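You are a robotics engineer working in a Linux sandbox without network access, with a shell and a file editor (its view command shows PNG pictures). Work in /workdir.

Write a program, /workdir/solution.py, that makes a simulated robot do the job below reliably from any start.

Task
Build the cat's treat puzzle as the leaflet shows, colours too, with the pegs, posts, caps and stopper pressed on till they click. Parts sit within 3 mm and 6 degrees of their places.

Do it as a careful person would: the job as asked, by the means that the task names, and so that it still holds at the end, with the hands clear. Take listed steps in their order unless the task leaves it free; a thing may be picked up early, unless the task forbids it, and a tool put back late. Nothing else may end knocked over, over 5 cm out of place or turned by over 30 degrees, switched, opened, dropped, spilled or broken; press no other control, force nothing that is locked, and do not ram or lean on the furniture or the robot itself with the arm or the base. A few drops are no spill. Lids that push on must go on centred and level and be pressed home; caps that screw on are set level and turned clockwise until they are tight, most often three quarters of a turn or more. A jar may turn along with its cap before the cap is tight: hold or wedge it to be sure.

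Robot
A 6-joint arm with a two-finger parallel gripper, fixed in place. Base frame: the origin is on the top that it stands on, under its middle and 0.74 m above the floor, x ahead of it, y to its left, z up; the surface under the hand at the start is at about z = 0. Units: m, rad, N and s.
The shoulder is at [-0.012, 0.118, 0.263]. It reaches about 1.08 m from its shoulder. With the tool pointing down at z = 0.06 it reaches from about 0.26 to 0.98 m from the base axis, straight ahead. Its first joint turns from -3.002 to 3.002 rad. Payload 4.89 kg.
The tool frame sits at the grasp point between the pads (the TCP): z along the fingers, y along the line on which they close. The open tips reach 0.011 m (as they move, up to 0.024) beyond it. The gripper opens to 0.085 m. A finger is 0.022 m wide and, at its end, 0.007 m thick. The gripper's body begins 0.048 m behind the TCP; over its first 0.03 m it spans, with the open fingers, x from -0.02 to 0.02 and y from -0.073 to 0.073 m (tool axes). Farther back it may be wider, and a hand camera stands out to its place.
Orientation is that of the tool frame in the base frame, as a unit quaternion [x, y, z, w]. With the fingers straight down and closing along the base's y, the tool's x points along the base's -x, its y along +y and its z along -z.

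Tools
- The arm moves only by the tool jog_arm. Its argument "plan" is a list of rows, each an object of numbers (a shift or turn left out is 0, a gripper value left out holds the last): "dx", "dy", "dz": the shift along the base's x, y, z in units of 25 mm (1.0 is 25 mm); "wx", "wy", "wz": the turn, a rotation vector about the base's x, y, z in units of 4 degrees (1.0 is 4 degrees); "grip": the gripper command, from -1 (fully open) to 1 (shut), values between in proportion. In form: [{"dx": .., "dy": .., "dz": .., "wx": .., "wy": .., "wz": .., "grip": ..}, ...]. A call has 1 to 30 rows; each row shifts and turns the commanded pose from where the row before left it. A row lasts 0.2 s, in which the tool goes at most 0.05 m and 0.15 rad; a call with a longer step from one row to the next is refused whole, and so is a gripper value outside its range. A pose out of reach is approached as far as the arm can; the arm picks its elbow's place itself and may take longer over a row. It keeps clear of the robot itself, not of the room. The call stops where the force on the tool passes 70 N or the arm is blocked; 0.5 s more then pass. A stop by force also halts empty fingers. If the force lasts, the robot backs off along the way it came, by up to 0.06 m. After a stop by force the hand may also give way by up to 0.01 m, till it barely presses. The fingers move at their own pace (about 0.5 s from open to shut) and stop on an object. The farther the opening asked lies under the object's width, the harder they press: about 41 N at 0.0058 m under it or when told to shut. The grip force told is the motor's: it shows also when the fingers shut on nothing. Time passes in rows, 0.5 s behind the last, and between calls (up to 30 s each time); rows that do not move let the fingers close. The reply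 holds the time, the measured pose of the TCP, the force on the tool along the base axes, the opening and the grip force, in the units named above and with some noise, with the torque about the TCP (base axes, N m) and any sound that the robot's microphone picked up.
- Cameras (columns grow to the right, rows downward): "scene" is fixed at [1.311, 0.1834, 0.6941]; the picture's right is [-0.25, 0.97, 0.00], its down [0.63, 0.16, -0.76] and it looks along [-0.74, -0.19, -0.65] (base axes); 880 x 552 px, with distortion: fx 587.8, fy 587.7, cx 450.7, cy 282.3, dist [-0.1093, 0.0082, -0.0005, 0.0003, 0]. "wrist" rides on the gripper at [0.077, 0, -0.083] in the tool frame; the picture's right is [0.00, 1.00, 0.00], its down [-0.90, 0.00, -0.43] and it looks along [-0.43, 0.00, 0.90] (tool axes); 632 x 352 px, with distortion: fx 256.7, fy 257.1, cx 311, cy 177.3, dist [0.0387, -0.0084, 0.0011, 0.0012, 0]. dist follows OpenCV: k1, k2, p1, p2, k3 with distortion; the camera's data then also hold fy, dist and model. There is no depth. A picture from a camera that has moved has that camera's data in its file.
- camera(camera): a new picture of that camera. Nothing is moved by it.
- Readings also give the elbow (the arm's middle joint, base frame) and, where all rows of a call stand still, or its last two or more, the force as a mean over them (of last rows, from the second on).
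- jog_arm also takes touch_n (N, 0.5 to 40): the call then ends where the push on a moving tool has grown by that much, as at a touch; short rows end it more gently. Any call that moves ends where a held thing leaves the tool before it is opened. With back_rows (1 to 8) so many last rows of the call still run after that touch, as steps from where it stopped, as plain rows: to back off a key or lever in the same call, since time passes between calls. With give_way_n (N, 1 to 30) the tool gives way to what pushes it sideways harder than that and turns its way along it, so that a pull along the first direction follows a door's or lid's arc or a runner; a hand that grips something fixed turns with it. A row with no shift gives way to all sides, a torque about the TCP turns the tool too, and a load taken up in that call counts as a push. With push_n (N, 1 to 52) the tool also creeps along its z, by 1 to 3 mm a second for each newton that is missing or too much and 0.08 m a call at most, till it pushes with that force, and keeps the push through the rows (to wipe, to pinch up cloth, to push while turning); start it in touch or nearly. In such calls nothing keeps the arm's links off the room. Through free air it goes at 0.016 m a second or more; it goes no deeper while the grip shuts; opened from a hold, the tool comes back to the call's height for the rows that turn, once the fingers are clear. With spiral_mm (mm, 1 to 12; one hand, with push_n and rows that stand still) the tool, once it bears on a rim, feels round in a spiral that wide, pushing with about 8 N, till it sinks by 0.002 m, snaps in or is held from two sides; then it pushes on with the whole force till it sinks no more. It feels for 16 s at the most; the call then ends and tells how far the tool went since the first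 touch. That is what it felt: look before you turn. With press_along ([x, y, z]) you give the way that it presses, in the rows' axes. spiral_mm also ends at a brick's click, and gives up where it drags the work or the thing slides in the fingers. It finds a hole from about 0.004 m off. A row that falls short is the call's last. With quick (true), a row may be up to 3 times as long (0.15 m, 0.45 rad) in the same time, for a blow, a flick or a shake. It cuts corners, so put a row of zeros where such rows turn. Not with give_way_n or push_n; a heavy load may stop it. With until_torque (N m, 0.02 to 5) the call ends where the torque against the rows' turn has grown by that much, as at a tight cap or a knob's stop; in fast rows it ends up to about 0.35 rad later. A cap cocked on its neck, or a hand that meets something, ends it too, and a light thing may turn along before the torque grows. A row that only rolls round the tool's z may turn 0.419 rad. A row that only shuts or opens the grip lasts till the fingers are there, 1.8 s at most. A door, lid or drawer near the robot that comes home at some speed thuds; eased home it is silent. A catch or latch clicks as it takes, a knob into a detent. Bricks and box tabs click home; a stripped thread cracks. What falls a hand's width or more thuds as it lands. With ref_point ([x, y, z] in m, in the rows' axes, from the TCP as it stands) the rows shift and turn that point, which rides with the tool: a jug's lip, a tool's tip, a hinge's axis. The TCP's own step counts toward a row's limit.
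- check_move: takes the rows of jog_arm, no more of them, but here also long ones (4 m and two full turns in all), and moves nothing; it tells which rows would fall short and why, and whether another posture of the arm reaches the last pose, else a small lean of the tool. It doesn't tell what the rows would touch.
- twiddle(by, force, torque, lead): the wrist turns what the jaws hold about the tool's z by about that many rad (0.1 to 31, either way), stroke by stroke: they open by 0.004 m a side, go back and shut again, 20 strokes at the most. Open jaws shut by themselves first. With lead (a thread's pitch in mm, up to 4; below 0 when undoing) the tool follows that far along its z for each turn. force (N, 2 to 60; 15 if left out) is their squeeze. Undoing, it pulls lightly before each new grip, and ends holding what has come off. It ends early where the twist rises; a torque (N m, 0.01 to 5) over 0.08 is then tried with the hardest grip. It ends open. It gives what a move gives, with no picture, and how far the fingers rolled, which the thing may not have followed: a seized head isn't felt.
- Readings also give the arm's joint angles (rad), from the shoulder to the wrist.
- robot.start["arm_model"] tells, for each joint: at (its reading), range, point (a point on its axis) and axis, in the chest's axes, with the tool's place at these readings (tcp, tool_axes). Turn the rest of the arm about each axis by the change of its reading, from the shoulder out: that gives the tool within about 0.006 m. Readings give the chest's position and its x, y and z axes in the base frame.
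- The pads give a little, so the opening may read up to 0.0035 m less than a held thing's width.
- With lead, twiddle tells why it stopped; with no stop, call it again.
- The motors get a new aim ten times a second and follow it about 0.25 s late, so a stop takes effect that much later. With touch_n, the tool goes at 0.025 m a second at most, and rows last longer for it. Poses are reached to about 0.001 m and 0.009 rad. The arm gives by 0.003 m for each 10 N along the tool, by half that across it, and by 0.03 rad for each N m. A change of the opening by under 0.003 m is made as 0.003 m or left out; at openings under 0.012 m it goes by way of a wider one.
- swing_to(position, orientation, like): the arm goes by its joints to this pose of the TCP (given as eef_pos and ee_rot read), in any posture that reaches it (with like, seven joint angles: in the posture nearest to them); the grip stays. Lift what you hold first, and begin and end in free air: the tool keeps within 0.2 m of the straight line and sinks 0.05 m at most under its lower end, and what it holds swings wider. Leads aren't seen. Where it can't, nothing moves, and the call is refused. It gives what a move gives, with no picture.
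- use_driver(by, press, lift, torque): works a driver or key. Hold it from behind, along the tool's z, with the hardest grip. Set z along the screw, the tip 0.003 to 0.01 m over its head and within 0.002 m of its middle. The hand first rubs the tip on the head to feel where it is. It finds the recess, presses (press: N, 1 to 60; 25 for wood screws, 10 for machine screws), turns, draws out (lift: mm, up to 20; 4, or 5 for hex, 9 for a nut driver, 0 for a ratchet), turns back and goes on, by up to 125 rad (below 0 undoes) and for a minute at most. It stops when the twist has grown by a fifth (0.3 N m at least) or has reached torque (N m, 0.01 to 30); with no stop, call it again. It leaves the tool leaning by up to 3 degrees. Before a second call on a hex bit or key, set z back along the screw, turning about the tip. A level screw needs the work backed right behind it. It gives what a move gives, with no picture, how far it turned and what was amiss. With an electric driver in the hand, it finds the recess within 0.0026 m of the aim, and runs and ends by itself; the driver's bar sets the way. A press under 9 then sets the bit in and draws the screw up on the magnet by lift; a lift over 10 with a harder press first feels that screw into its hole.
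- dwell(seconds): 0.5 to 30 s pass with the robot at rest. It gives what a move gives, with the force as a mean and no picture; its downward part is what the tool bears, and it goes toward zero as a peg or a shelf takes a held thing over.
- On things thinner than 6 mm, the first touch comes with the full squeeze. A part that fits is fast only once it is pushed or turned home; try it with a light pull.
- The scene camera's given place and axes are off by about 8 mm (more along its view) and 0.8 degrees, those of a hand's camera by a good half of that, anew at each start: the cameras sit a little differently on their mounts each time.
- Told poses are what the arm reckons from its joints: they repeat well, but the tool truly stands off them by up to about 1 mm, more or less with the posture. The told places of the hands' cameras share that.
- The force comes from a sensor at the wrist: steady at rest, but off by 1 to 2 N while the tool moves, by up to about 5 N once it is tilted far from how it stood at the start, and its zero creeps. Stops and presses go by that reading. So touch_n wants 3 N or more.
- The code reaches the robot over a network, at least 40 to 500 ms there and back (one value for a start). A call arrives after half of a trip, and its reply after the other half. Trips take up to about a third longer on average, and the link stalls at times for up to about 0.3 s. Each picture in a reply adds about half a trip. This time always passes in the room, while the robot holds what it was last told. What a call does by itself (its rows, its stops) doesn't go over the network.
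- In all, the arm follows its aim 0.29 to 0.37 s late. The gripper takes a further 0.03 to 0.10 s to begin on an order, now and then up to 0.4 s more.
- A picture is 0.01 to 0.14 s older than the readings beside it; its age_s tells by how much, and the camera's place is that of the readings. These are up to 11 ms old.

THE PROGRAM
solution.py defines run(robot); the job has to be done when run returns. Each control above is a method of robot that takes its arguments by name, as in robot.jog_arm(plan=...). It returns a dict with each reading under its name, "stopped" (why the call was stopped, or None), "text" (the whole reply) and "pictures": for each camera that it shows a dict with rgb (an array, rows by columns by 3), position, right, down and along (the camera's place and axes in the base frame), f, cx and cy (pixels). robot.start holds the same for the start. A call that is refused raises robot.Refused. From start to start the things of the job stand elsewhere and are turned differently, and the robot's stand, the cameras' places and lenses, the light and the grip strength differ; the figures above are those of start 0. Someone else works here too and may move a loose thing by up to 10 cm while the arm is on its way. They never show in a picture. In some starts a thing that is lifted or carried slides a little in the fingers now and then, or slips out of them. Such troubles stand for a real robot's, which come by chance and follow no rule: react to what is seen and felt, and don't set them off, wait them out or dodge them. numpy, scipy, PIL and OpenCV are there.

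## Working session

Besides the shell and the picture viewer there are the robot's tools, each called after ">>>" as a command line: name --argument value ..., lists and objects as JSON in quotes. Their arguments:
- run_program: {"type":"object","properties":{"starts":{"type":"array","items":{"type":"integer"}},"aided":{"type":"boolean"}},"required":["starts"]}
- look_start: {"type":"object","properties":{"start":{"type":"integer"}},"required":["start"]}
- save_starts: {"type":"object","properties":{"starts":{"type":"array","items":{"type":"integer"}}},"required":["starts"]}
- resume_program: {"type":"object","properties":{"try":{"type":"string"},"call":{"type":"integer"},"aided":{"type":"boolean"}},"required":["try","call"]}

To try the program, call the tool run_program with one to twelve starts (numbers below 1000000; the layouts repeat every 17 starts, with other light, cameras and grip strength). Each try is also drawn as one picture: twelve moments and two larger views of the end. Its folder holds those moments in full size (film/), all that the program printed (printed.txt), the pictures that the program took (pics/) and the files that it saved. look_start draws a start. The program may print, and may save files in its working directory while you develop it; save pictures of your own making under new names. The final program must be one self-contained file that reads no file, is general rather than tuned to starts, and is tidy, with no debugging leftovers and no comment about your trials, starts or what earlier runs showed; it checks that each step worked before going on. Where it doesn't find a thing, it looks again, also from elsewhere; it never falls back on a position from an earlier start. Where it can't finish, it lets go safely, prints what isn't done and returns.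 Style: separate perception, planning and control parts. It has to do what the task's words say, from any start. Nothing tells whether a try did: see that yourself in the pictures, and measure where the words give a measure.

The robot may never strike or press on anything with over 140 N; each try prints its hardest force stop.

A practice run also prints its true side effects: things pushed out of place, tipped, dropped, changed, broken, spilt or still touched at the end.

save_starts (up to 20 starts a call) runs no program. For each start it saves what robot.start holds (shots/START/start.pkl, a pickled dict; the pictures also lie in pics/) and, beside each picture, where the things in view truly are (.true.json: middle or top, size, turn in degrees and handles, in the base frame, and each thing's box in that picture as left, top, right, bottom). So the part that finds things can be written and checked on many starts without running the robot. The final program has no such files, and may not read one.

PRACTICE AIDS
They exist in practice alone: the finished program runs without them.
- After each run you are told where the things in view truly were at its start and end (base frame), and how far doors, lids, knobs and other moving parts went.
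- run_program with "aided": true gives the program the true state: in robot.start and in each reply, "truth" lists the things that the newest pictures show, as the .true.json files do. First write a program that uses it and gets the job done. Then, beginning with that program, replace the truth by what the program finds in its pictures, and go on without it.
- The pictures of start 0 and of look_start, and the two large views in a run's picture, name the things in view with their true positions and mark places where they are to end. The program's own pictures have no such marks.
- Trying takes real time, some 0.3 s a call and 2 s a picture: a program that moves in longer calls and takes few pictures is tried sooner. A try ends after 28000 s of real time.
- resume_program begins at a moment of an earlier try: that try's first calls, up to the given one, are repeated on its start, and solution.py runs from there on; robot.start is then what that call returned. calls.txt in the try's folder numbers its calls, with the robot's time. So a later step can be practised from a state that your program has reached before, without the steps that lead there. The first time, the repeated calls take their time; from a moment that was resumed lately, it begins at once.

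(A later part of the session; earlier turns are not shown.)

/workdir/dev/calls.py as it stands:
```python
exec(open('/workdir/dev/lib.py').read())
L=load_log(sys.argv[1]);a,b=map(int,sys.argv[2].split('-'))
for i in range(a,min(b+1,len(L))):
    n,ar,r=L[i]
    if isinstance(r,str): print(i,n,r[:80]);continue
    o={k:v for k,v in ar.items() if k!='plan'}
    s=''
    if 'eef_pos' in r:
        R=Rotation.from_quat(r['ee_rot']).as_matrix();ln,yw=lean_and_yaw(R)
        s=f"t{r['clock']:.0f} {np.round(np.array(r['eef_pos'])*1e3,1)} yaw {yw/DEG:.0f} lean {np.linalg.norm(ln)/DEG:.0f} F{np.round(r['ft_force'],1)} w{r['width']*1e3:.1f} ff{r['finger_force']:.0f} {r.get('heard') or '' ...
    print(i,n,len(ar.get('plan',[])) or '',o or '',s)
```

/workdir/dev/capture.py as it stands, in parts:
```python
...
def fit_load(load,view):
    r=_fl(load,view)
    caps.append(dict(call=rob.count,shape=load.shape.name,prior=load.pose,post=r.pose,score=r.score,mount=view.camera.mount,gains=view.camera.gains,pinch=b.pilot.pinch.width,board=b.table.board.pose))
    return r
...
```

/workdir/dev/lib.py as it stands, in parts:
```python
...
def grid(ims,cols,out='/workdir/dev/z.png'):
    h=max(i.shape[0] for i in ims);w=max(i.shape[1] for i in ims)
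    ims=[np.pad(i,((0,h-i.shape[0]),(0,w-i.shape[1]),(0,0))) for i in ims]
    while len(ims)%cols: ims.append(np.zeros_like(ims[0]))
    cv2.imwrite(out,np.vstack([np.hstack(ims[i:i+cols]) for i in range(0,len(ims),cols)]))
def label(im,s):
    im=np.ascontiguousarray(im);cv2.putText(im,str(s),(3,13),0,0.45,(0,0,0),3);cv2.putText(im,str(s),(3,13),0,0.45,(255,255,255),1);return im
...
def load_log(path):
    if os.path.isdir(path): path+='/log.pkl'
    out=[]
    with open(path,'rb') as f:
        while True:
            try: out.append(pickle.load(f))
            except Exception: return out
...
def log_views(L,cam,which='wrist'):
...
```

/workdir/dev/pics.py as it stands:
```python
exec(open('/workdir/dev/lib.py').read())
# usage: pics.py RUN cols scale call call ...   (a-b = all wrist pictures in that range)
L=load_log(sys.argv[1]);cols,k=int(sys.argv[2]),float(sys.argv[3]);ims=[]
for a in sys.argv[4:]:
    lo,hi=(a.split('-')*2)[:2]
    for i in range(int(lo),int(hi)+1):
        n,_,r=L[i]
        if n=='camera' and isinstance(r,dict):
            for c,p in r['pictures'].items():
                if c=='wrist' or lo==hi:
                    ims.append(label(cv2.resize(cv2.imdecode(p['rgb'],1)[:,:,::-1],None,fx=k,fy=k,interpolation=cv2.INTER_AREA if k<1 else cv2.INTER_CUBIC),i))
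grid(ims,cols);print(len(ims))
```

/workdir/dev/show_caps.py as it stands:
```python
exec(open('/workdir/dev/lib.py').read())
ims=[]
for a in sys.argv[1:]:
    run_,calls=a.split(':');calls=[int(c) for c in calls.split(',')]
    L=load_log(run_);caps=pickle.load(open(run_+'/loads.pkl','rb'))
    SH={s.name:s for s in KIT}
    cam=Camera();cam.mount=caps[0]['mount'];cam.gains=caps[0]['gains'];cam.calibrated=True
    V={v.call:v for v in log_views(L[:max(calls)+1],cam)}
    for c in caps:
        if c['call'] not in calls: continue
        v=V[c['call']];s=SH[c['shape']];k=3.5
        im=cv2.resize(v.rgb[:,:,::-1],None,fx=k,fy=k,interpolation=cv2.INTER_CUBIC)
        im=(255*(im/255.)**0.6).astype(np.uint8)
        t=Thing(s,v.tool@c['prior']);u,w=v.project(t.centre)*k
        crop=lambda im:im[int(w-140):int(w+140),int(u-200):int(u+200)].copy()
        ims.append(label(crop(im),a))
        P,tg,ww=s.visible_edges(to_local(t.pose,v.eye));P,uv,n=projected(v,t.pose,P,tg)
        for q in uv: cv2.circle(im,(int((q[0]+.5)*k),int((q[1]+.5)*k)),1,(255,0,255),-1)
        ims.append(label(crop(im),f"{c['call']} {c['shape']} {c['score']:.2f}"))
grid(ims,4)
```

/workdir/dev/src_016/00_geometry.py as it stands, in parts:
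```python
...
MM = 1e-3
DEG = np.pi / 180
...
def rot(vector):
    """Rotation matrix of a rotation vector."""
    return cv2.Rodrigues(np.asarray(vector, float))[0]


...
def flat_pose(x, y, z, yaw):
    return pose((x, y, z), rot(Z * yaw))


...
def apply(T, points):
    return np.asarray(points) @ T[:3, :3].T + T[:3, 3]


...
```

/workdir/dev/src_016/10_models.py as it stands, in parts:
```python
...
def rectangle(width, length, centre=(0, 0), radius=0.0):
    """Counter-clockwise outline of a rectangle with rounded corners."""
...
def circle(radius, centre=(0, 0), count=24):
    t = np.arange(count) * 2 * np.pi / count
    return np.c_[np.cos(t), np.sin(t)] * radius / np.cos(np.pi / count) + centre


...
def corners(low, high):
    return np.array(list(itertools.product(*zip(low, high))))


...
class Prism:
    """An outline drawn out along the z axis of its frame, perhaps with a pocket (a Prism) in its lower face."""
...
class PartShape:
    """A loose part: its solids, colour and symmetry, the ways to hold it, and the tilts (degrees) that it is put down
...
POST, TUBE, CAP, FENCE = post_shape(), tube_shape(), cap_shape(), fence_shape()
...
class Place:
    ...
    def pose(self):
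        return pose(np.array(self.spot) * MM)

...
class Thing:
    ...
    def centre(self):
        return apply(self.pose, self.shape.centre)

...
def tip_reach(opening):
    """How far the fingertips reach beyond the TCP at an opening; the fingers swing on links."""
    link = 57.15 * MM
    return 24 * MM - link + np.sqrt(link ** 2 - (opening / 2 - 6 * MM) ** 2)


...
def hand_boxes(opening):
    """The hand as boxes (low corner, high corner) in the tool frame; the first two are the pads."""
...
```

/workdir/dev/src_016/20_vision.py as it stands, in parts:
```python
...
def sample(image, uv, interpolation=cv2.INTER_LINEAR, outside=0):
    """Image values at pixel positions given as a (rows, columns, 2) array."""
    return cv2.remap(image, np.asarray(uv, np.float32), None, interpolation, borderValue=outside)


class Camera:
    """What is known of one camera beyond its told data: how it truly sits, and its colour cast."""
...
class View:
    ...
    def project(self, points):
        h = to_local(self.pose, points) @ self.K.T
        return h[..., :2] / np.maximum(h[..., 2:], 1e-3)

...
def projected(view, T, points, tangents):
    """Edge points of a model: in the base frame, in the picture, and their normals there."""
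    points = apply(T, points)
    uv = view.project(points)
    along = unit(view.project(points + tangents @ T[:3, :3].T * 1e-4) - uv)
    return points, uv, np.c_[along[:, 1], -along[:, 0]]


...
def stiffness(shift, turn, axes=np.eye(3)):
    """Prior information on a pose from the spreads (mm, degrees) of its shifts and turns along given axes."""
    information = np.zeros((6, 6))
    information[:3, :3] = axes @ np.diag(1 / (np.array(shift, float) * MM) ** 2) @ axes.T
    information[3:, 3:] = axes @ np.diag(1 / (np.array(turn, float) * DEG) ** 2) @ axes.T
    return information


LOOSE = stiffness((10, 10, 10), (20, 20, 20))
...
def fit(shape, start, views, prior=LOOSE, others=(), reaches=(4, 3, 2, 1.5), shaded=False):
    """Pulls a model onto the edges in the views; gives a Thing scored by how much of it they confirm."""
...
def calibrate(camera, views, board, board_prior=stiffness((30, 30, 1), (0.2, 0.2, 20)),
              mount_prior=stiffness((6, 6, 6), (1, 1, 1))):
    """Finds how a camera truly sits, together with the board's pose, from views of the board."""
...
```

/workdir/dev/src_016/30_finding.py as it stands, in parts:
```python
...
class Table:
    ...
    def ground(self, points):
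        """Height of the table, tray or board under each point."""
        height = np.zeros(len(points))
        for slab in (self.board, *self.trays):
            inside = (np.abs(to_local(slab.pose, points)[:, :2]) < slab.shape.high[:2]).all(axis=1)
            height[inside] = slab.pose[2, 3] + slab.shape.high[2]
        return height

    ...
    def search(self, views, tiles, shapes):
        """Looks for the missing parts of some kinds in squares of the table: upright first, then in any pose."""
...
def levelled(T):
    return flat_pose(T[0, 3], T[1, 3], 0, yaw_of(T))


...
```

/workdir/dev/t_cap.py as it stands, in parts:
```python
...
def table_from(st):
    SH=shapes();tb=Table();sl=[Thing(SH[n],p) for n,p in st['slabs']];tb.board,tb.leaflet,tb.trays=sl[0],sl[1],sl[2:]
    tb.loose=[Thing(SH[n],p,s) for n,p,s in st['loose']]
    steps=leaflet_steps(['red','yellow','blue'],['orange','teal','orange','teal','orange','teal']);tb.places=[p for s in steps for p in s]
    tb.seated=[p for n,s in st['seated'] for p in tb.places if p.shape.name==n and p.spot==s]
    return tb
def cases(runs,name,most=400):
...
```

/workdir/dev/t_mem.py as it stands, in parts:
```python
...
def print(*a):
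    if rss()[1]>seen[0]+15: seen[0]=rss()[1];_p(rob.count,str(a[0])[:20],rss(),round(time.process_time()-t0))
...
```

View /workdir/dev/z.png

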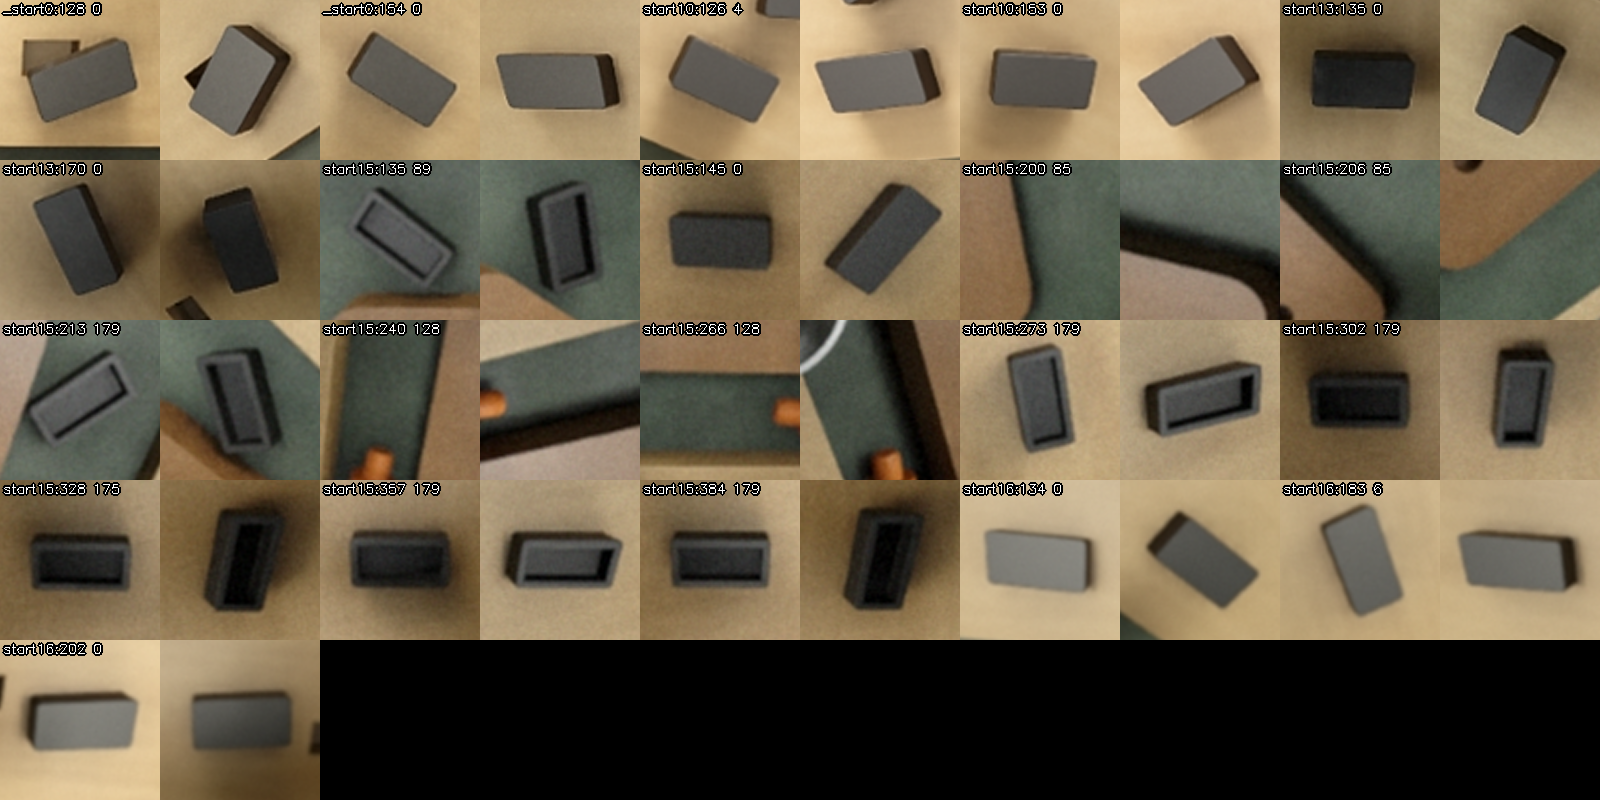

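```bash
cd /workdir && export OMP_NUM_THREADS=1; awk -F'[][]' '$2>=186 && $2<=240' runs/016_start2/trace.txt | grep -v track | cut -c1-150; echo; awk -F'[][]' '$2>=150 && $2<=222' runs/016_start16/trace.txt | grep -v track | cut -c1-150;  echo; awk -F'[][]' '$2>=205 && $2<=250 || $2>=335 && $2<=365' runs/016_start10/trace.txt | grep -v track | cut -c1-150; python dev/calls.py runs/016_start10 1-700 | grep -iE "70 N|passed|blocked|force on the tool p" | cut -c1-200
```

```text
[194]       refit cap 0.47 181 [-0.42  0.08 -1.3 ] tilt 32.5
[194]   take cap tilt 32 [ 772.91 -415.92   24.48]
[198]    pick w 37 open 53 cost 4.8 lean 32 to (70, 56, 90)
[199]       hover 0.39 0.19 52 [0.1  0.13 0.02] 1.0
[199] setback: the cap has moved
[208]       refit cap 0.53 177 [ 0.39 -0.41 -0.61] tilt 24.4
[208]   take cap tilt 24 [ 773.3  -416.33   23.87]
[211]    pick w 37 open 53 cost 4.8 lean 24 to (70, 56, 90)
[213]       hover 0.54 0.49 53 [-0.43  0.75 -1.97] 11.9
[217]       grip 36.9 [ 0.49 -0.1   0.33] [-0.38 -0.08  0.25]
[217]       carry 35 rows, foot [ 21.  44.  42.  36.  61.  77. 104. 115. 115.]
[219]    seat (70, 56, 90) cost 1.3 lean 12
[221]       load 0.36 [-1.23  0.02 -3.55] | swung 0.47 [-4.71  0.02  4.7 ] -38.9 70
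[221]       carry 3 rows, foot [115. 115. 116.]
[222]    seat (70, 56, 90) cost 1.2 lean 12
[223]       load 0.45 [-0.12 -0.   -0.38] | swung 0.57 [-1.83  0.06  5.68] -42.3 70
[223]       aim error [-0.22 -0.32] [-0.09  0.1   0.01]
[225]       touch 11.0 [-0.4 -0.1  0.6] False
[226]       SPIRAL [-0.57 -1.27  4.4 ] [-0.22 -0.44  7.56] False  it sank and bears again, or is h
[227]       push 14 2.4 [-4.15  1.89 12.74] False
[228]       push 25 2.1 [-6.9   4.15 23.16] False
[229]       push 31 -2.2 [-6.29  4.22 27.63] True

[150]       load 0.28 [0.08 0.02 0.5 ] | swung 0.52 [-0.91  0.03  1.47] -16.8 70
[150]       carry 13 rows, foot [112. 112. 112. 112. 112. 112. 112. 112. 112. 112. 112. 112. 116.]
[151]    seat (70, 56, 90) cost 1.2 lean 17
[152]       load 0.61 [-0.02 -0.05 -0.12] | swung 0.62 [-0.61 -0.11  0.64] -0.1 70
[154]       aim error [ 0.79 -0.31] [0.13 0.04 0.23]
[156]       touch 8.6 [-0.2 -0.4  0.9] False
[157]       SPIRAL [ 2.51 -0.65  3.  ] [0.69 1.3  8.4 ] False  it sank and bears again, or is h
[158]       push 17 3.1 [-3.11  4.28 16.4 ] False
[159]       push 30 3.0 [-5.72  8.03 29.3 ] False
[160]       push 38 1.0 [-6.73 10.24 36.86] False
[165]       verify 0.43 64 [ 0.34 -0.21  0.02] 0.2
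[172]    press (70, 56, 90) touch 1.5
[173]       push 25 -0.2 [-2.81  5.06 22.21] True
[183]       refit cap 0.59 104 [-0.63  1.   -0.3 ] tilt 6.3
[183]   take cap tilt 6 [ 789.64 -430.91   23.92]
[187]    pick w 37 open 53 cost 4.4 lean 6 to (140, 56, 90)
[188]       hover 0.6 0.46 70 [ 0.06 -0.48  0.7 ] 6.3
[191]       grip 0.0 [ 0.78 -0.44  4.07] [ 1.27 -0.32  3.13]
[192] setback: the fingers did not get hold of the cap
[202]       refit cap 0.14 186 [-0.21  0.18  0.93] tilt 0.0
[202]   take cap tilt 0 [ 792.12 -450.03   24.8 ]
[206]    pick w 37 open 53 cost 3.7 lean 0 to (140, 56, 90)
[207]       hover 0.59 0.5 70 [-0.18 -0.13 -0.08] 0.4
[212]       grip 36.7 [0.35 0.25 0.42] [-0.62 -0.1   0.28]
[212]       carry 57 rows, foot [ 24.  36.  36.  36.  36.  37. 107. 117. 116.]
[214]    seat (140, 56, 90) cost 1.2 lean 0
[216]       load 0.33 [-0.    0.07  0.1 ] | swung 0.52 [-0.95  0.06  1.29] -14.8 70
[216]       aim error [-0.16 -0.53] [ 0.11  0.05 -0.07]
[218]       touch 1.5 [-0.5  0.2  0.9] False
[219]       push 17 1.3 [-1.51  4.58 15.1 ] False
[220]       push 30 0.4 [-2.28  9.92 28.5 ] True

[212]       refit short peg 0.47 96 [-1.26  0.12  0.48] tilt 0.0
[212]       refit cup 0.64 387 [-0.89 -0.41 -2.14] tilt 89.9
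[212]   take cup tilt 90 [ 571.15 -343.44   18.77]
[216]    pick w 42 open 58 cost 4.7 lean 40 to (-62, 62, 10)
[217]       hover 0.67 0.67 153 [ 0.05 -0.11 -0.06] 7.2
[220]       grip 40.7 [-0.1  -0.59 -0.09] [-0.95  0.29 -0.54]
[220]       carry 89 rows, foot [ 5. 36. 59. 36. 36. 36. 36. 36. 40.]
[223]    seat (4, 62, 10) cost 1.9 lean 49
[225]       load 0.54 [0.54 0.07 0.39] | swung 0.69 [0.27 0.03 0.15] -1.5 98
[226]       aim error [ 0.5  -0.23] [ 0.3  -0.25 -0.03]
[228]       touch 11.8 [0.2 0.4 0.9] False
[229]       SPIRAL [-1.27  0.97 10.73] [0.52 1.49 7.75] False  it sank and bears again, or is h
[230] setback: the cup did not go into its place
[230]       carry 12 rows, foot [30. 36. 36. 36. 36. 36. 36. 36. 36. 36. 36. 40.]
[231]    seat (4, 62, 10) cost 1.1 lean 48
[234]       load 0.4 [-0.67  0.01 -0.61] | swung 0.64 [ 0.54  0.   -0.61] 5.2 89
[237]       aim error [-0.55  0.15] [0.12 0.   0.09]
[239]       touch 11.5 [0.1 0.2 1.4] False
[240]       SPIRAL [-0.13  3.76  2.19] [-0.35  1.33  7.42] False  it sank and bears again, or is h
[241]       push 14 2.1 [-2.43  1.29 12.24] False
[246]       verify 0.68 117 [-0.41 -0.07 -0.3 ] 0.4
[338]       refit red cover 0.64 182 [-0.57  0.71 -0.2 ] tilt 0.0
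[338]   take red cover tilt 0 [ 365.08 -150.39   30.49]
[342]    pick w 14 open 30 cost 1.0 lean 0 to (-128, 62, 37)
[343]       hover 0.7 0.68 95 [-0.13  0.18 -0.12] 3.7
[348]       grip 21.6 [-0.48  0.95  4.13] [-0.35  0.71  0.22]
[349] setback: the fingers did not get hold of the red cover
[356]       refit red cover 0.66 185 [ 1.96 -0.17  0.02] tilt 0.0
[356]   take red cover tilt 0 [ 367.04 -150.55   30.52]
[360]    pick w 14 open 30 cost 1.1 lean 0 to (-128, 62, 37)
[362]       hover 0.73 0.73 92 [-0.48 -0.04 -0.11] 9.2
348 jog_arm 1  t683 [ 364.6 -149.5   54.7] yaw -7 lean 0 F[ 0.3 -0.6  0.3] w21.6 ff0  stopped in row 1: the force on the tool passed its limit at 
```

```bash
cd /workdir && export OMP_NUM_THREADS=1; python dev/calls.py runs/016_start10 342-349 | cut -c1-200; python dev/calls.py runs/016_start10 360-367 | cut -c1-200;python dev/calls.py runs/016_start16 187-193 | cut -c1-200; python - <<'EOF'
exec(open('/workdir/dev/lib.py').read())
L=load_log('runs/016_start10');print(L[348][2]['text'][:900]);print(L[348][1])
for i in (343,355,362):
    print([ (t['name'],np.round(t['centre'],4)) for t in (L[i][2].get('truth') or []) if 'red' in t['name']])
EOF
python dev/pics.py runs/016_start16 3 0.8 176-200
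```

```text
342 jog_arm 13 {'touch_n': 8} t676 [ 365.6 -150.8   79.4] yaw -7 lean 0 F[ 0.4 -0.5  0. ] w30.4 ff0  
343 camera  {'camera': 'wrist'} 
344 jog_arm 2  t678 [ 364.6 -150.8   79.5] yaw -7 lean 0 F[ 0.7 -1.1 -0.3] w30.4 ff0  
345 jog_arm 2  t679 [ 364.7 -149.9   79.4] yaw -7 lean 0 F[ 0.5 -0.7 -0.6] w30.4 ff0  
346 jog_arm 4 {'touch_n': 5} t681 [ 364.8 -149.8   60.8] yaw -7 lean 0 F[ 0.7 -0.9  0.3] w30.4 ff0  
347 jog_arm 4 {'touch_n': 4} t682 [ 364.9 -149.8   54.3] yaw -7 lean 0 F[ 0.7 -0.4  0.2] w30.4 ff0  
348 jog_arm 1  t683 [ 364.6 -149.5   54.7] yaw -7 lean 0 F[ 0.3 -0.6  0.3] w21.6 ff0  stopped in row 1: the force on the tool passed its limit at 
349 jog_arm 1  t684 [ 364.6 -149.5   54.7] yaw -7 lean 0 F[ 0.5 -0.8  0. ] w29.7 ff0  
360 jog_arm 13 {'touch_n': 8} t702 [ 367.9 -149.7   79.2] yaw 55 lean 0 F[ 0.2 -0.5  0.1] w29.9 ff0  
361 jog_arm 2  t703 [ 368.  -149.6   79.3] yaw 56 lean 0 F[ 0.6 -0.7 -0.3] w29.9 ff0  
362 camera  {'camera': 'wrist'} 
363 jog_arm 2  t704 [ 367.9 -149.6   79.3] yaw 55 lean 0 F[ 0.4 -0.4 -0.3] w29.9 ff0  
364 jog_arm 2  t706 [ 366.7 -149.6   79.3] yaw 55 lean 0 F[ 0.4 -0.4 -0.1] w29.9 ff0  
365 jog_arm 4 {'touch_n': 5} t707 [ 367.  -148.9   60. ] yaw 55 lean 0 F[ 0.3 -0.2 -0.1] w29.9 ff0  
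366 jog_arm 3 {'touch_n': 4} t709 [ 367.  -150.    54.6] yaw 55 lean 0 F[ 0.5 -0.4  0. ] w29.9 ff0  
367 jog_arm 1  t710 [ 367.  -150.    54.6] yaw 55 lean 0 F[ 0.6 -0.5  0.2] w13.6 ff39  
187 jog_arm 15 {'touch_n': 8} t436 [ 790.3 -428.    71.2] yaw -174 lean 6 F[-0.1  0.5  0.2] w53.2 ff0  
188 camera  {'camera': 'wrist'} 
189 jog_arm 3 {'touch_n': 5} t438 [ 790.5 -428.    57.4] yaw -174 lean 6 F[0.2 0.2 0.1] w53.2 ff0  
190 jog_arm 4 {'touch_n': 4} t439 [ 790.5 -427.7   51.4] yaw -174 lean 6 F[0.1 0.4 0.3] w53.2 ff0  
191 jog_arm 1  t441 [ 791.1 -428.7   54.5] yaw -174 lean 6 F[ 1.  -0.4  5.6] w0.0 ff39  
192 jog_arm 1  t443 [ 790.8 -428.4   54.3] yaw -174 lean 6 F[ 0.2 -0.1 -0.3] w52.8 ff0  
193 jog_arm 7  t445 [ 790.6 -428.   141.1] yaw -174 lean 6 F[-0.1 -0.1 -0.3] w52.8 ff0  
clock: 683.2
eef_pos: [0.3646, -0.1495, 0.0547]
ee_rot: [0.06, 0.998, 0.0, 0.003]
ft_force: [0.3, -0.6, 0.3]
mean force: [0.02, 0.25, 3.53]
ft_torque: [0.09, 0.06, 0.0]
width: 0.0216
finger_force: 0.0
joint angles: [-0.866, 0.255, 0.0, 2.62, 2.878, 1.567, -0.744]
elbow: [0.135, -0.0769, 0.674]
joints allow a turn about the tool's z of: [3.665, -2.269]
chest position: [-0.0001, -0.0001, 0.2631]
chest axes: [[1.0, 0.0, 0.0], [0.0, 1.0, 0.0], [0.0, 0.0, 1.0]]
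stops so far: 1, the hardest at 70 N
stopped in row 1: the force on the tool passed its limit at 70 N (the readings are from after the stop); the commanded pose is now the measured one
{'plan': [{'grip': 1.0}]}
[('red cup cover', array([ 0.36, -0.15,  0.03]))]
[('red cup cover', array([ 0.37, -0.15,  0.03]))]
[('red cup cover', array([ 0.37, -0.15,  0.03]))]
5
```

View /workdir/dev/z.png

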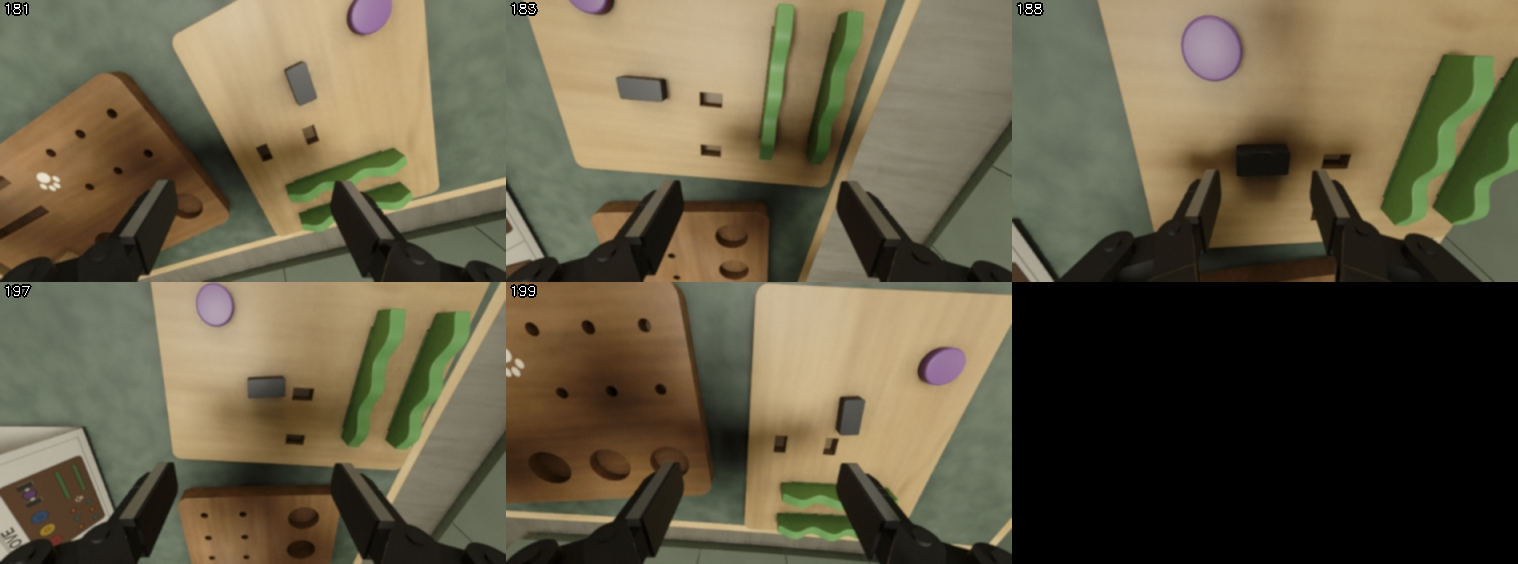

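```bash
cd /workdir && cat dev/cap_a.txt dev/cap_b.txt; cat > dev/t_cap2.py <<'EOF'
exec(open('/workdir/dev/t_cap.py').read())
runs=sorted(glob.glob('runs/016_start*'))
C=[c for c in cases(runs,'cap',330) if not any(k in c[0] for k in ('15:200','15:206','15:240','15:266','16:202','t2:156','t7:146'))]
H=[]
for run_ in runs:
    if not os.path.exists(run_+'/loads.pkl'): continue
    caps=pickle.load(open(run_+'/loads.pkl','rb'));cam=Camera();cam.mount,cam.gains,cam.calibrated=caps[0]['mount'],caps[0]['gains'],True
    V={v.call:v for v in log_views(load_log(run_)[:330],cam)};prev=None
    for c in caps:
        fresh=prev is None or not np.allclose(prev,c['prior']);prev=c['post']
        if fresh and c['shape']=='cap' and c['call']<330: H.append((run_[-2:]+':%d'%c['call'],c['prior'],V[c['call']]))
def variant(w,l,h,ch,crease,pw=12.6,pl=30.6,z0=None):
    o=[(a*(w/2-ch*k1),b*(l/2-ch*k2)) for a,b,ks in ((1,1,((0,1),(1,0))),(-1,1,((1,0),(0,1))),(-1,-1,((0,1),(1,0))),(1,-1,((1,0),(0,1)))) for k1,k2 in ks] if ch else rectangle(w,l)
    z0=(13.4-h)/2 if z0 is None else z0
    block = Prism(o, z0, z0+h, pocket=Prism(rectangle(pw, pl), -9, 10))
    return PartShape("cap", (19, 37, 13.4), "black", [block], CAP.pinches, False, (0, 25, 90, 180), crease=crease)
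import builtins
def trial(*p,verbose=False):
    sh=variant(*p);out=[];sw=[]
    for tag,a,b,V in C:
        tb=table_from(b);T=b['part'][1];up=T[2,2]>0.15 and '15:135' not in tag
        c=apply(T,CAP.centre);yw=np.arctan2(T[1,1],T[0,1])-np.pi/2;R=rot(Z*yw)@rot(Y*(0 if up else np.pi))
        c[2]=tb.ground(c[None])[0]+.0067;T=pose(c-R@CAP.centre,R)
        lvl=fit(sh,T,V,stiffness((10,10,.15),(.05,.05,20)),tb.slabs);fr=fit(sh,lvl.pose,V,LOOSE,tb.slabs)
        out.append((lvl.score,fr.score,min(fr.tilt,np.pi-fr.tilt)/DEG,(fr.centre[2]-lvl.centre[2])*1e3))
        if verbose: builtins.print(tag,np.array(out[-1]))
    global print
    def print(*a): sw.append((a[1],a[4],a[6],np.linalg.norm(a[2])))
    for tag,prior,v in H: fit_load(Thing(sh,prior),v)
    print=builtins.print
    out,sw=np.array(out),np.array(sw)
    if verbose: builtins.print([h[0] for h in H]);builtins.print(sw.T)
    print(p,'lvl %.3f min %.2f free %.3f tilt %.1f dz %.2f'%(out[:,0].mean(),out[:,0].min(),out[:,1].mean(),out[:,2].mean(),out[:,3].mean()),'| hand slid %.2f min %.2f swung %.2f ang %.1f shift %.2f'%(sw[:,0].mean(),sw[:,0].min(),sw[:,1].mean(),np.abs(sw[:,2]).mean(),sw[:,3].mean()),flush=True)
if len(sys.argv)>1:
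    for a in sys.argv[1:]: trial(*eval(a),verbose=len(sys.argv)==2)
EOF
export OMP_NUM_THREADS=1; time python dev/t_cap2.py 19,37,13.4,0,.2 18.4,36.4,13,0,.2 18.4,36.4,13,1,.2 18,36,12.6,1,.2 18.4,36.4,12.6,1,.2 18,36,13,1,.2 18.4,36.4,13,1,.5 18.6,36.6,12.6,1,.5 18,36,12,1,.5
```

```text
end 1000 camera
runs/016_start15 29 caps, count 1000
runs/016_start0 20 caps, count 648
runs/016_start1 21 caps, count 710
runs/016_start16 23 caps, count 745
runs/016_start13 21 caps, count 637
runs/016_start10 21 caps, count 664
runs/016_start7 23 caps, count 809
(19, 37, 13.4, 0, 0.2) lvl 0.613 min 0.52 free 0.673 tilt 2.4 dz -1.12 | hand slid 0.45 min 0.28 swung 0.58 ang 13.7 shift 0.43
(18.4, 36.4, 13, 0, 0.2) lvl 0.712 min 0.59 free 0.748 tilt 1.3 dz -0.58 | hand slid 0.60 min 0.43 swung 0.61 ang 2.3 shift 0.43
(18.4, 36.4, 13, 1, 0.2) lvl 0.729 min 0.61 free 0.764 tilt 1.3 dz -0.56 | hand slid 0.60 min 0.44 swung 0.61 ang 2.5 shift 0.45
(18, 36, 12.6, 1, 0.2) lvl 0.684 min 0.59 free 0.724 tilt 2.4 dz -0.34 | hand slid 0.57 min 0.41 swung 0.60 ang 1.8 shift 0.58
(18.4, 36.4, 12.6, 1, 0.2) lvl 0.735 min 0.62 free 0.765 tilt 1.3 dz -0.45 | hand slid 0.61 min 0.44 swung 0.61 ang 0.8 shift 0.50
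(18, 36, 13, 1, 0.2) lvl 0.688 min 0.58 free 0.728 tilt 2.2 dz -0.44 | hand slid 0.60 min 0.42 swung 0.61 ang 2.0 shift 0.49
(18.4, 36.4, 13, 1, 0.5) lvl 0.715 min 0.61 free 0.753 tilt 1.2 dz -0.62 | hand slid 0.61 min 0.45 swung 0.62 ang 1.5 shift 0.45
(18.6, 36.6, 12.6, 1, 0.5) lvl 0.731 min 0.62 free 0.764 tilt 1.0 dz -0.55 | hand slid 0.61 min 0.45 swung 0.62 ang 1.0 shift 0.49
(18, 36, 12, 1, 0.5) lvl 0.658 min 0.57 free 0.688 tilt 2.1 dz -0.26 | hand slid 0.53 min 0.41 swung 0.55 ang 1.8 shift 0.62
real	0m33.650s
user	0m32.707s
sys	0m0.723s
```

```bash
cd /workdir && export OMP_NUM_THREADS=1; python dev/t_cap2.py 18.5,36.5,12.6,1,.3,12.6,30.6,0 18.5,36.5,12.6,.7,.3,12.2,30.2,0 18.5,36.5,12.8,1.3,.3,12,30,0; python - <<'EOF'
import re,glob,collections,numpy as np
D=collections.defaultdict(list);R=collections.defaultdict(list);T=collections.defaultdict(list)
for f in glob.glob('/workdir/runs/016_start*/trace.txt'):
    cur=None
    for l in open(f):
        m=re.search(r'take (.*) tilt (\d+)',l)
        if m: cur=m.group(1).replace('red ','').replace('blue ','').replace('yellow ','')+('' if int(m.group(2))<10 else ' L');fresh=True
        m=re.search(r'load ([\d.]+) \[(.*?)\] \| swung ([\d.]+) \[(.*?)\] ([-\d.]+)',l)
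        if m and fresh: D[cur].append((float(m.group(1)),float(m.group(3)),float(m.group(5)),np.linalg.norm(np.array(m.group(2).split(),float))));fresh=False
        m=re.search(r'refit (.*) ([\d.]+) (\d+) \[',l)
        if m and float(m.group(2))>.5: R[m.group(1).replace('red ','').replace('blue ','').replace('yellow ','')].append(float(m.group(2)))
        m=re.search(r' touch ([-\d.]+) \[',l)
        if m: T[cur].append(float(m.group(1)))
np.set_printoptions(precision=2,suppress=True,linewidth=200)
for k,v in D.items():
    v=np.array(v);print(k,len(v),'slid %.2f min %.2f swung %.2f |ang| %.1f max %.0f shift med %.1f max %.1f'%(v[:,0].mean(),v[:,0].min(),v[:,1].mean(),np.abs(v[:,2]).mean(),np.abs(v[:,2]).max(),np.median(v[:,3]),v[:,3].max()),'refit %.2f'%np.mean(R.get(k,[0])),'touch',np.sort(np.round(T[k])).astype(int))
EOF
```

```text
(18.5, 36.5, 12.6, 1, 0.3, 12.6, 30.6, 0) lvl 0.733 min 0.59 free 0.766 tilt 1.2 dz -0.34 | hand slid 0.61 min 0.44 swung 0.62 ang 1.0 shift 0.58
(18.5, 36.5, 12.6, 0.7, 0.3, 12.2, 30.2, 0) lvl 0.725 min 0.58 free 0.754 tilt 1.2 dz -0.33 | hand slid 0.61 min 0.45 swung 0.62 ang 2.2 shift 0.56
(18.5, 36.5, 12.8, 1.3, 0.3, 12, 30, 0) lvl 0.727 min 0.59 free 0.755 tilt 1.3 dz -0.42 | hand slid 0.59 min 0.44 swung 0.60 ang 1.4 shift 0.52
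post 16 slid 0.62 min 0.15 swung 0.62 |ang| 1.4 max 14 shift med 0.8 max 2.1 refit 0.58 touch [-1 -1  0  0  0  1  1  1  1  1  2  4 10 12 14 14]
tube 8 slid 0.56 min 0.44 swung 0.56 |ang| 0.4 max 1 shift med 0.5 max 1.0 refit 0.66 touch [-1 -1 -1  0  0  1 11 12]
cap 14 slid 0.45 min 0.28 swung 0.58 |ang| 14.3 max 20 shift med 0.5 max 1.1 refit 0.62 touch [0 1 2 2 2 2 6 6 7 7 8 8 9 9]
cap L 43 slid 0.50 min 0.36 swung 0.59 |ang| 14.4 max 39 shift med 0.7 max 3.8 refit 0.00 touch [11]
stopper 8 slid 0.56 min 0.47 swung 0.65 |ang| 3.0 max 6 shift med 0.3 max 1.3 refit 0.76 touch [1 1 1 1 1 2 2 2]
cup 22 slid 0.64 min 0.53 swung 0.65 |ang| 0.8 max 2 shift med 0.4 max 0.8 refit 0.73 touch [-1 -1 -1  0  0  0  0  0  0  0  0  0  1  1  5  7  7  8  8  8  8 10]
cover L 2 slid 0.46 min 0.42 swung 0.52 |ang| 5.1 max 6 shift med 1.1 max 2.1 refit 0.00 touch [0 3]
cover 22 slid 0.56 min 0.32 swung 0.58 |ang| 1.6 max 9 shift med 0.3 max 1.4 refit 0.70 touch [-1 -1 -1 -1 -1  0  0  0  0  0  0  0  0  0  0  0  0  0  0  0  0  0]
fence 17 slid 0.65 min 0.51 swung 0.66 |ang| 0.9 max 4 shift med 0.5 max 22.6 refit 0.78 touch [-2 -2 -2 -1 -1 -1 -1  0  0  0  0  1  1  1  2 10 10]
tall peg L 10 slid 0.59 min 0.42 swung 0.60 |ang| 5.2 max 40 shift med 0.3 max 1.1 refit 0.00 touch [ 4  5  5  6  7 11]
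short peg L 10 slid 0.48 min 0.27 swung 0.49 |ang| 5.4 max 40 shift med 0.8 max 1.7 refit 0.00 touch [ 4  4  5  5  5  6 12]
tall peg 17 slid 0.54 min 0.25 swung 0.54 |ang| 0.5 max 1 shift med 0.6 max 1.4 refit 0.75 touch [ 1  3  3  3  3  4  4  4  4  4  4  4  5  5  5  6 11]
short peg 17 slid 0.51 min 0.24 swung 0.53 |ang| 2.5 max 20 shift med 0.6 max 7.8 refit 0.73 touch [ 2  4  4  4  4  4  5  5  5  5  5  5  6 10 10 12 12]
cup L 2 slid 0.65 min 0.54 swung 0.73 |ang| 1.2 max 2 shift med 0.6 max 0.7 refit 0.00 touch [ 0 12 12]
```

```bash
cd /workdir && export OMP_NUM_THREADS=1; python - <<'EOF'
import re,glob
args=[]
for f in sorted(glob.glob('/workdir/runs/016_start*/trace.txt')):
    calls=[]
    for l in open(f):
        m=re.search(r'take (.*) tilt (\d+)',l)
        if m: cur=m.group(1)
        m=re.search(r'\[(\d+)\] +load ([\d.]+) \[(.*?)\] \| swung ([\d.]+) \[(.*?)\] ([-\d.]+)',l)
        if m and cur!='cap' and int(m.group(1))<1000 and (float(m.group(2))<.33 or max(abs(float(x)) for x in m.group(3).split())>3): calls.append(m.group(1));print(f[18:26],cur,l.strip()[:110])
    if calls: args.append(f[9:-10]+':'+','.join(calls))
open('/tmp/args','w').write(' '.join(args))
EOF
cat dev/cap_a.txt | tail -1; sed -i 's/k=3.5/k=2.2/; s/ims.append(label(crop(im),a))//; s/int(w-140):int(w+140),int(u-200):int(u+200)/max(int(w-160),0):int(w+160),int(u-160):int(u+160)/; s/grid(ims,4)/grid(ims,5)/' dev/show_caps.py; python dev/show_caps.py $(cat /tmp/args)
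```

```text
start15/ fence [846]       load 0.53 [ 3.47  0.33 22.28] | swung 0.32 [0.01 0.04 0.08] 2.0 128
start16/ fence [470]       load 0.63 [0.52 0.02 3.51] | swung 0.7 [0.39 0.12 5.2 ] -2.3 113
start2/t post [60]       load 0.19 [0.39 0.16 2.03] | swung 0.16 [0.   0.23 0.11] 0.2 128
start2/t post [91]       load 0.15 [0.15 0.19 0.8 ] | swung 0.25 [ 2.42  0.11 13.96] -14.0 95
start2/t yellow cover [405]       load 0.32 [-0.13  0.13 -0.69] | swung 0.32 [-0.16  0.13 -0.82] 0.8 70
start2/t short peg [628]       load 0.27 [1.16 0.03 1.28] | swung 0.28 [1.25 0.04 1.37] 2.0 58
start2/t tall peg [658]       load 0.25 [0.12 0.02 0.58] | swung 0.26 [0.11 0.02 0.55] -0.2 72
start2/t short peg [688]       load 0.29 [-1.49  0.1  -7.65] | swung 0.26 [-0.48  0.12  1.18] -4.7 61
start2/t short peg [720]       load 0.24 [ 0.46 -0.03  2.46] | swung 0.28 [-0.16  0.04  6.22] -20.3 54
start2/t tall peg [756]       load 0.32 [0.27 0.05 1.36] | swung 0.27 [0.1  0.03 0.5 ] -0.6 73
runs/016_start2 23 caps, count 775
```

View /workdir/dev/z.png

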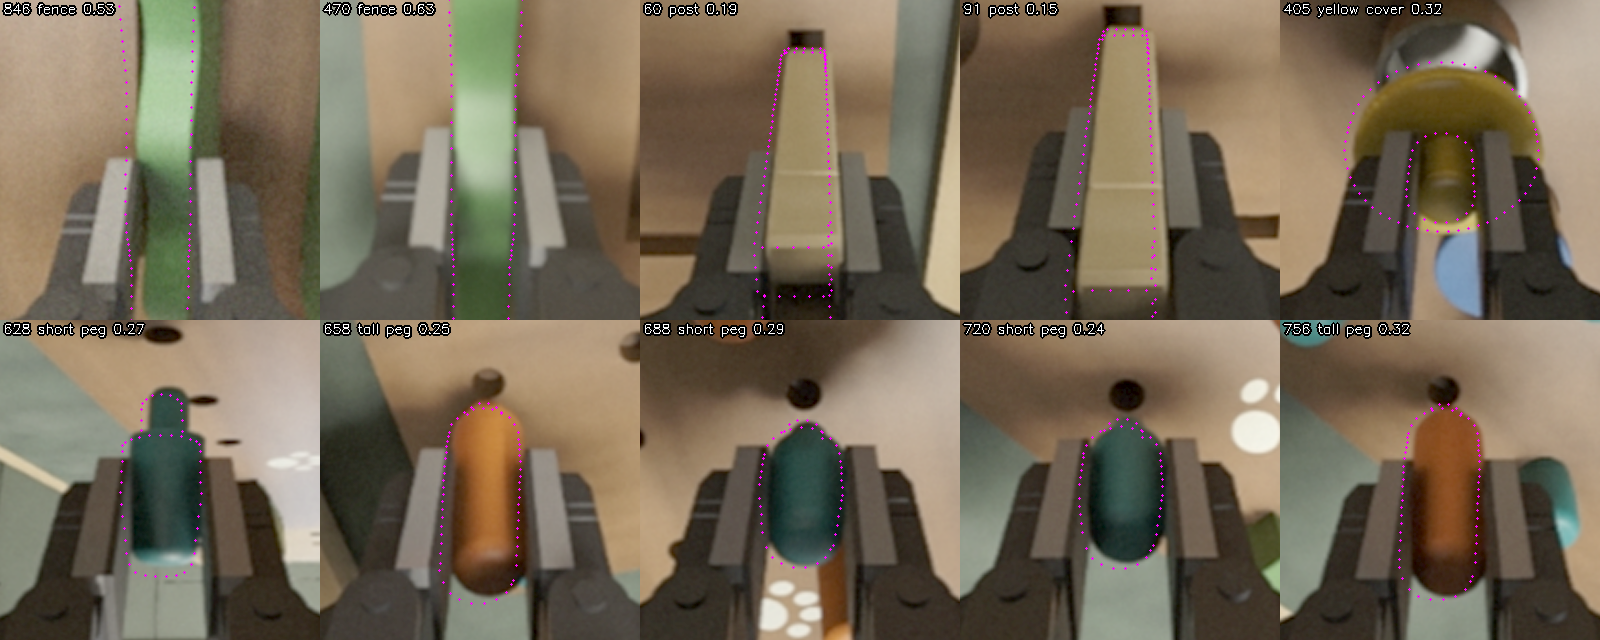

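```bash
cd /workdir && export OMP_NUM_THREADS=1; cat > dev/t_fing.py <<'EOF'
exec(open('/workdir/dev/lib.py').read())
ims=[]
for s in (2,1,13,0):
    run_=f'runs/016_start{s}';S=pickle.load(open(run_+'/states.pkl','rb'));cam=Camera();cam.mount,cam.gains,cam.calibrated=S[0]['mount'],S[0]['gains'],True
    v=log_views(load_log(run_)[:24],cam)[-2];k=3
    im=cv2.resize(v.rgb[:,:,::-1],None,fx=k,fy=k,interpolation=cv2.INTER_CUBIC);im=(255*(im/255.)**0.7).astype(np.uint8)
    for lo,hi in hand_boxes(v.opening)[:2]:
        C=corners(lo,hi)
        for a,b in itertools.combinations(C,2):
            if (a!=b).sum()==1:
                for q in v.project(apply(v.tool,np.linspace(a,b,10))): cv2.circle(im,(int((q[0]+.5)*k),int((q[1]+.5)*k)),1,(255,0,255),-1)
    ims.append(label(np.hstack([im[205*k:345*k,95*k:225*k],im[205*k:345*k,400*k:530*k]]),f'{s} {v.opening}'))
grid(ims,2)
EOF
python dev/t_fing.py
```

```text
(no output)
```

View /workdir/dev/z.png

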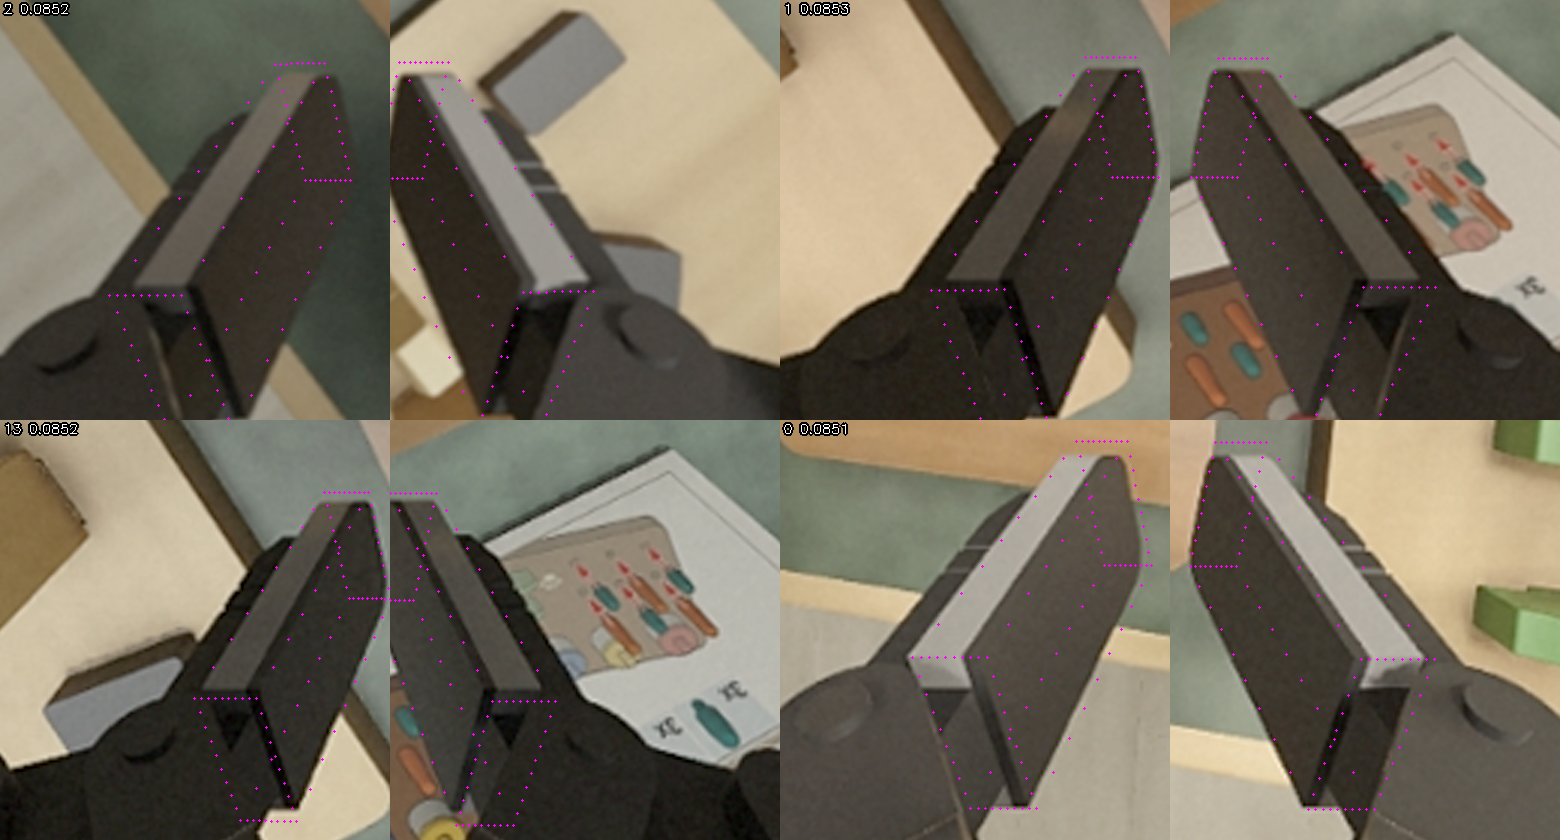

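```bash
cd /workdir && export OMP_NUM_THREADS=1; cat > dev/t_fing2.py <<'EOF'
exec(open('/workdir/dev/lib.py').read())
import re
def calib_set(run_):
    L=load_log(run_)[:60];tr=open(run_+'/trace.txt').read() if os.path.exists(run_+'/trace.txt') else ''
    c=[(int(a),np.array(b.split(),float)) for a,b in re.findall(r'\[(\d+)\] +calibrated [\d.]+ \[(.*?)\]',tr)]
    bo=[(int(a),float(y)) for a,y in re.findall(r'\[(\d+)\] +board [\d.]+ \[.*?\] ([-\d.]+)',tr)]
    if len(c)<2: return None
    cam=Camera();V=log_views(L,cam)
    first=[a for a,y in bo if a<c[-1][0]][-1]
    V=[v for v in V if first<=v.call<=c[-2][0]]+[v for v in V if v.call<=c[-1][0]][-3:]
    return cam,V,flat_pose(*c[-1][1]*(MM,MM,0),bo[-1][1]*DEG)
def pad_edges(opening,dy=0,dz=0,dx=0):
    w,tip=opening/2+dy*MM,tip_reach(opening)+dz*MM;out=[]
    for s in (1,-1):
        out.append((np.array([(-11*MM-dx*MM,s*w,tip-t*MM) for t in np.arange(3,30,3)]),Z))
        out.append((np.array([(x*MM,s*w,tip) for x in np.arange(-8,9,2)]),X))
        out.append((np.array([(11*MM+dx*MM,s*(w+y*MM),tip) for y in np.arange(1.5,6,.75)]),Y))
    return out
def offsets(v,P,t,reach=6):
    P,uv,n=projected(v,v.tool,P,np.tile(t,(len(P),1)));steps=np.arange(-reach,reach+.01,.25)
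    pr=sample(v.lab,uv[:,None]+steps[:,None]*n[:,None],cv2.INTER_CUBIC)
    return (np.linalg.norm(pr[:,4:]-pr[:,:-4],axis=2)).mean(axis=0),steps[2:-2]
if sys.argv[0].endswith('t_fing2.py'):
  seen=set()
  for run_ in sorted(glob.glob('runs/016_*'))+sorted(glob.glob('runs/015_*')):
    s=run_.split('start')[1]
    if s in seen: continue
    r=calib_set(run_)
    if not r: continue
    seen.add(s);cam,V,B=r
    b=calibrate(cam,V[:4],B);b=calibrate(cam,V,levelled(b.pose));res=[]
    for P,t in pad_edges(V[0].opening):
        pr=[offsets(v,P,t) for v in V];res.append(pr[0][1][np.mean([p[0] for p in pr],axis=0).argmax()])
    print(s,len(V),V[0].opening,round(b.score,2),cam.mount[:3,3]*1e3,np.array(res),flush=True)
EOF
python dev/t_fing2.py
```

```text
0 7 0.0851 0.96 [-0.43  5.74  5.32] [ 0.   0.5 -5.   1.5  1.  -5.5]
1 7 0.0853 0.94 [-3.31 -0.41  4.45] [ 0.25  2.25 -3.    0.   -1.5  -3.5 ]
10 7 0.0851 0.93 [ 0.89 -1.41  8.13] [-1.5   0.75 -1.75 -0.75 -2.   -2.75]
13 7 0.0852 0.96 [ 3.35 -5.12 -6.97] [-0.25  0.5  -3.   -1.25 -2.   -3.5 ]
15 7 0.0851 0.9 [ 3.56 -5.15  1.51] [-1.25  0.   -3.25  0.25 -1.   -3.25]
16 7 0.0852 0.86 [-2.22  1.91  3.46] [ 0.    0.   -5.5   0.75  1.   -5.5 ]
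2 7 0.0852 0.9 [ 3.24 -2.18  3.17] [-2.25 -1.25 -4.25 -2.75 -3.5  -5.25]
7 7 0.0853 0.89 [ 0.83 -2.53 -0.02] [ 0.5   0.75 -4.25  2.    1.5  -4.  ]
12 7 0.0852 0.93 [-0.45 -1.89  2.46] [-1.   -1.25 -5.25  1.75  1.25 -5.5 ]
3 7 0.0851 0.92 [ 0.24 -0.23  2.12] [-1.    0.5  -3.25  1.    0.25 -3.75]
4 7 0.0851 0.95 [-0.08  0.51  2.85] [-1.    2.   -1.75  1.5  -0.5  -2.25]
5 7 0.0852 0.96 [ 5.58  1.74 -2.05] [-0.75  1.   -2.5  -0.75 -3.   -2.5 ]
9 7 0.0851 0.95 [-0.19  2.25 -1.11] [-2.25  0.25 -2.   -0.25 -3.75 -1.75]
```

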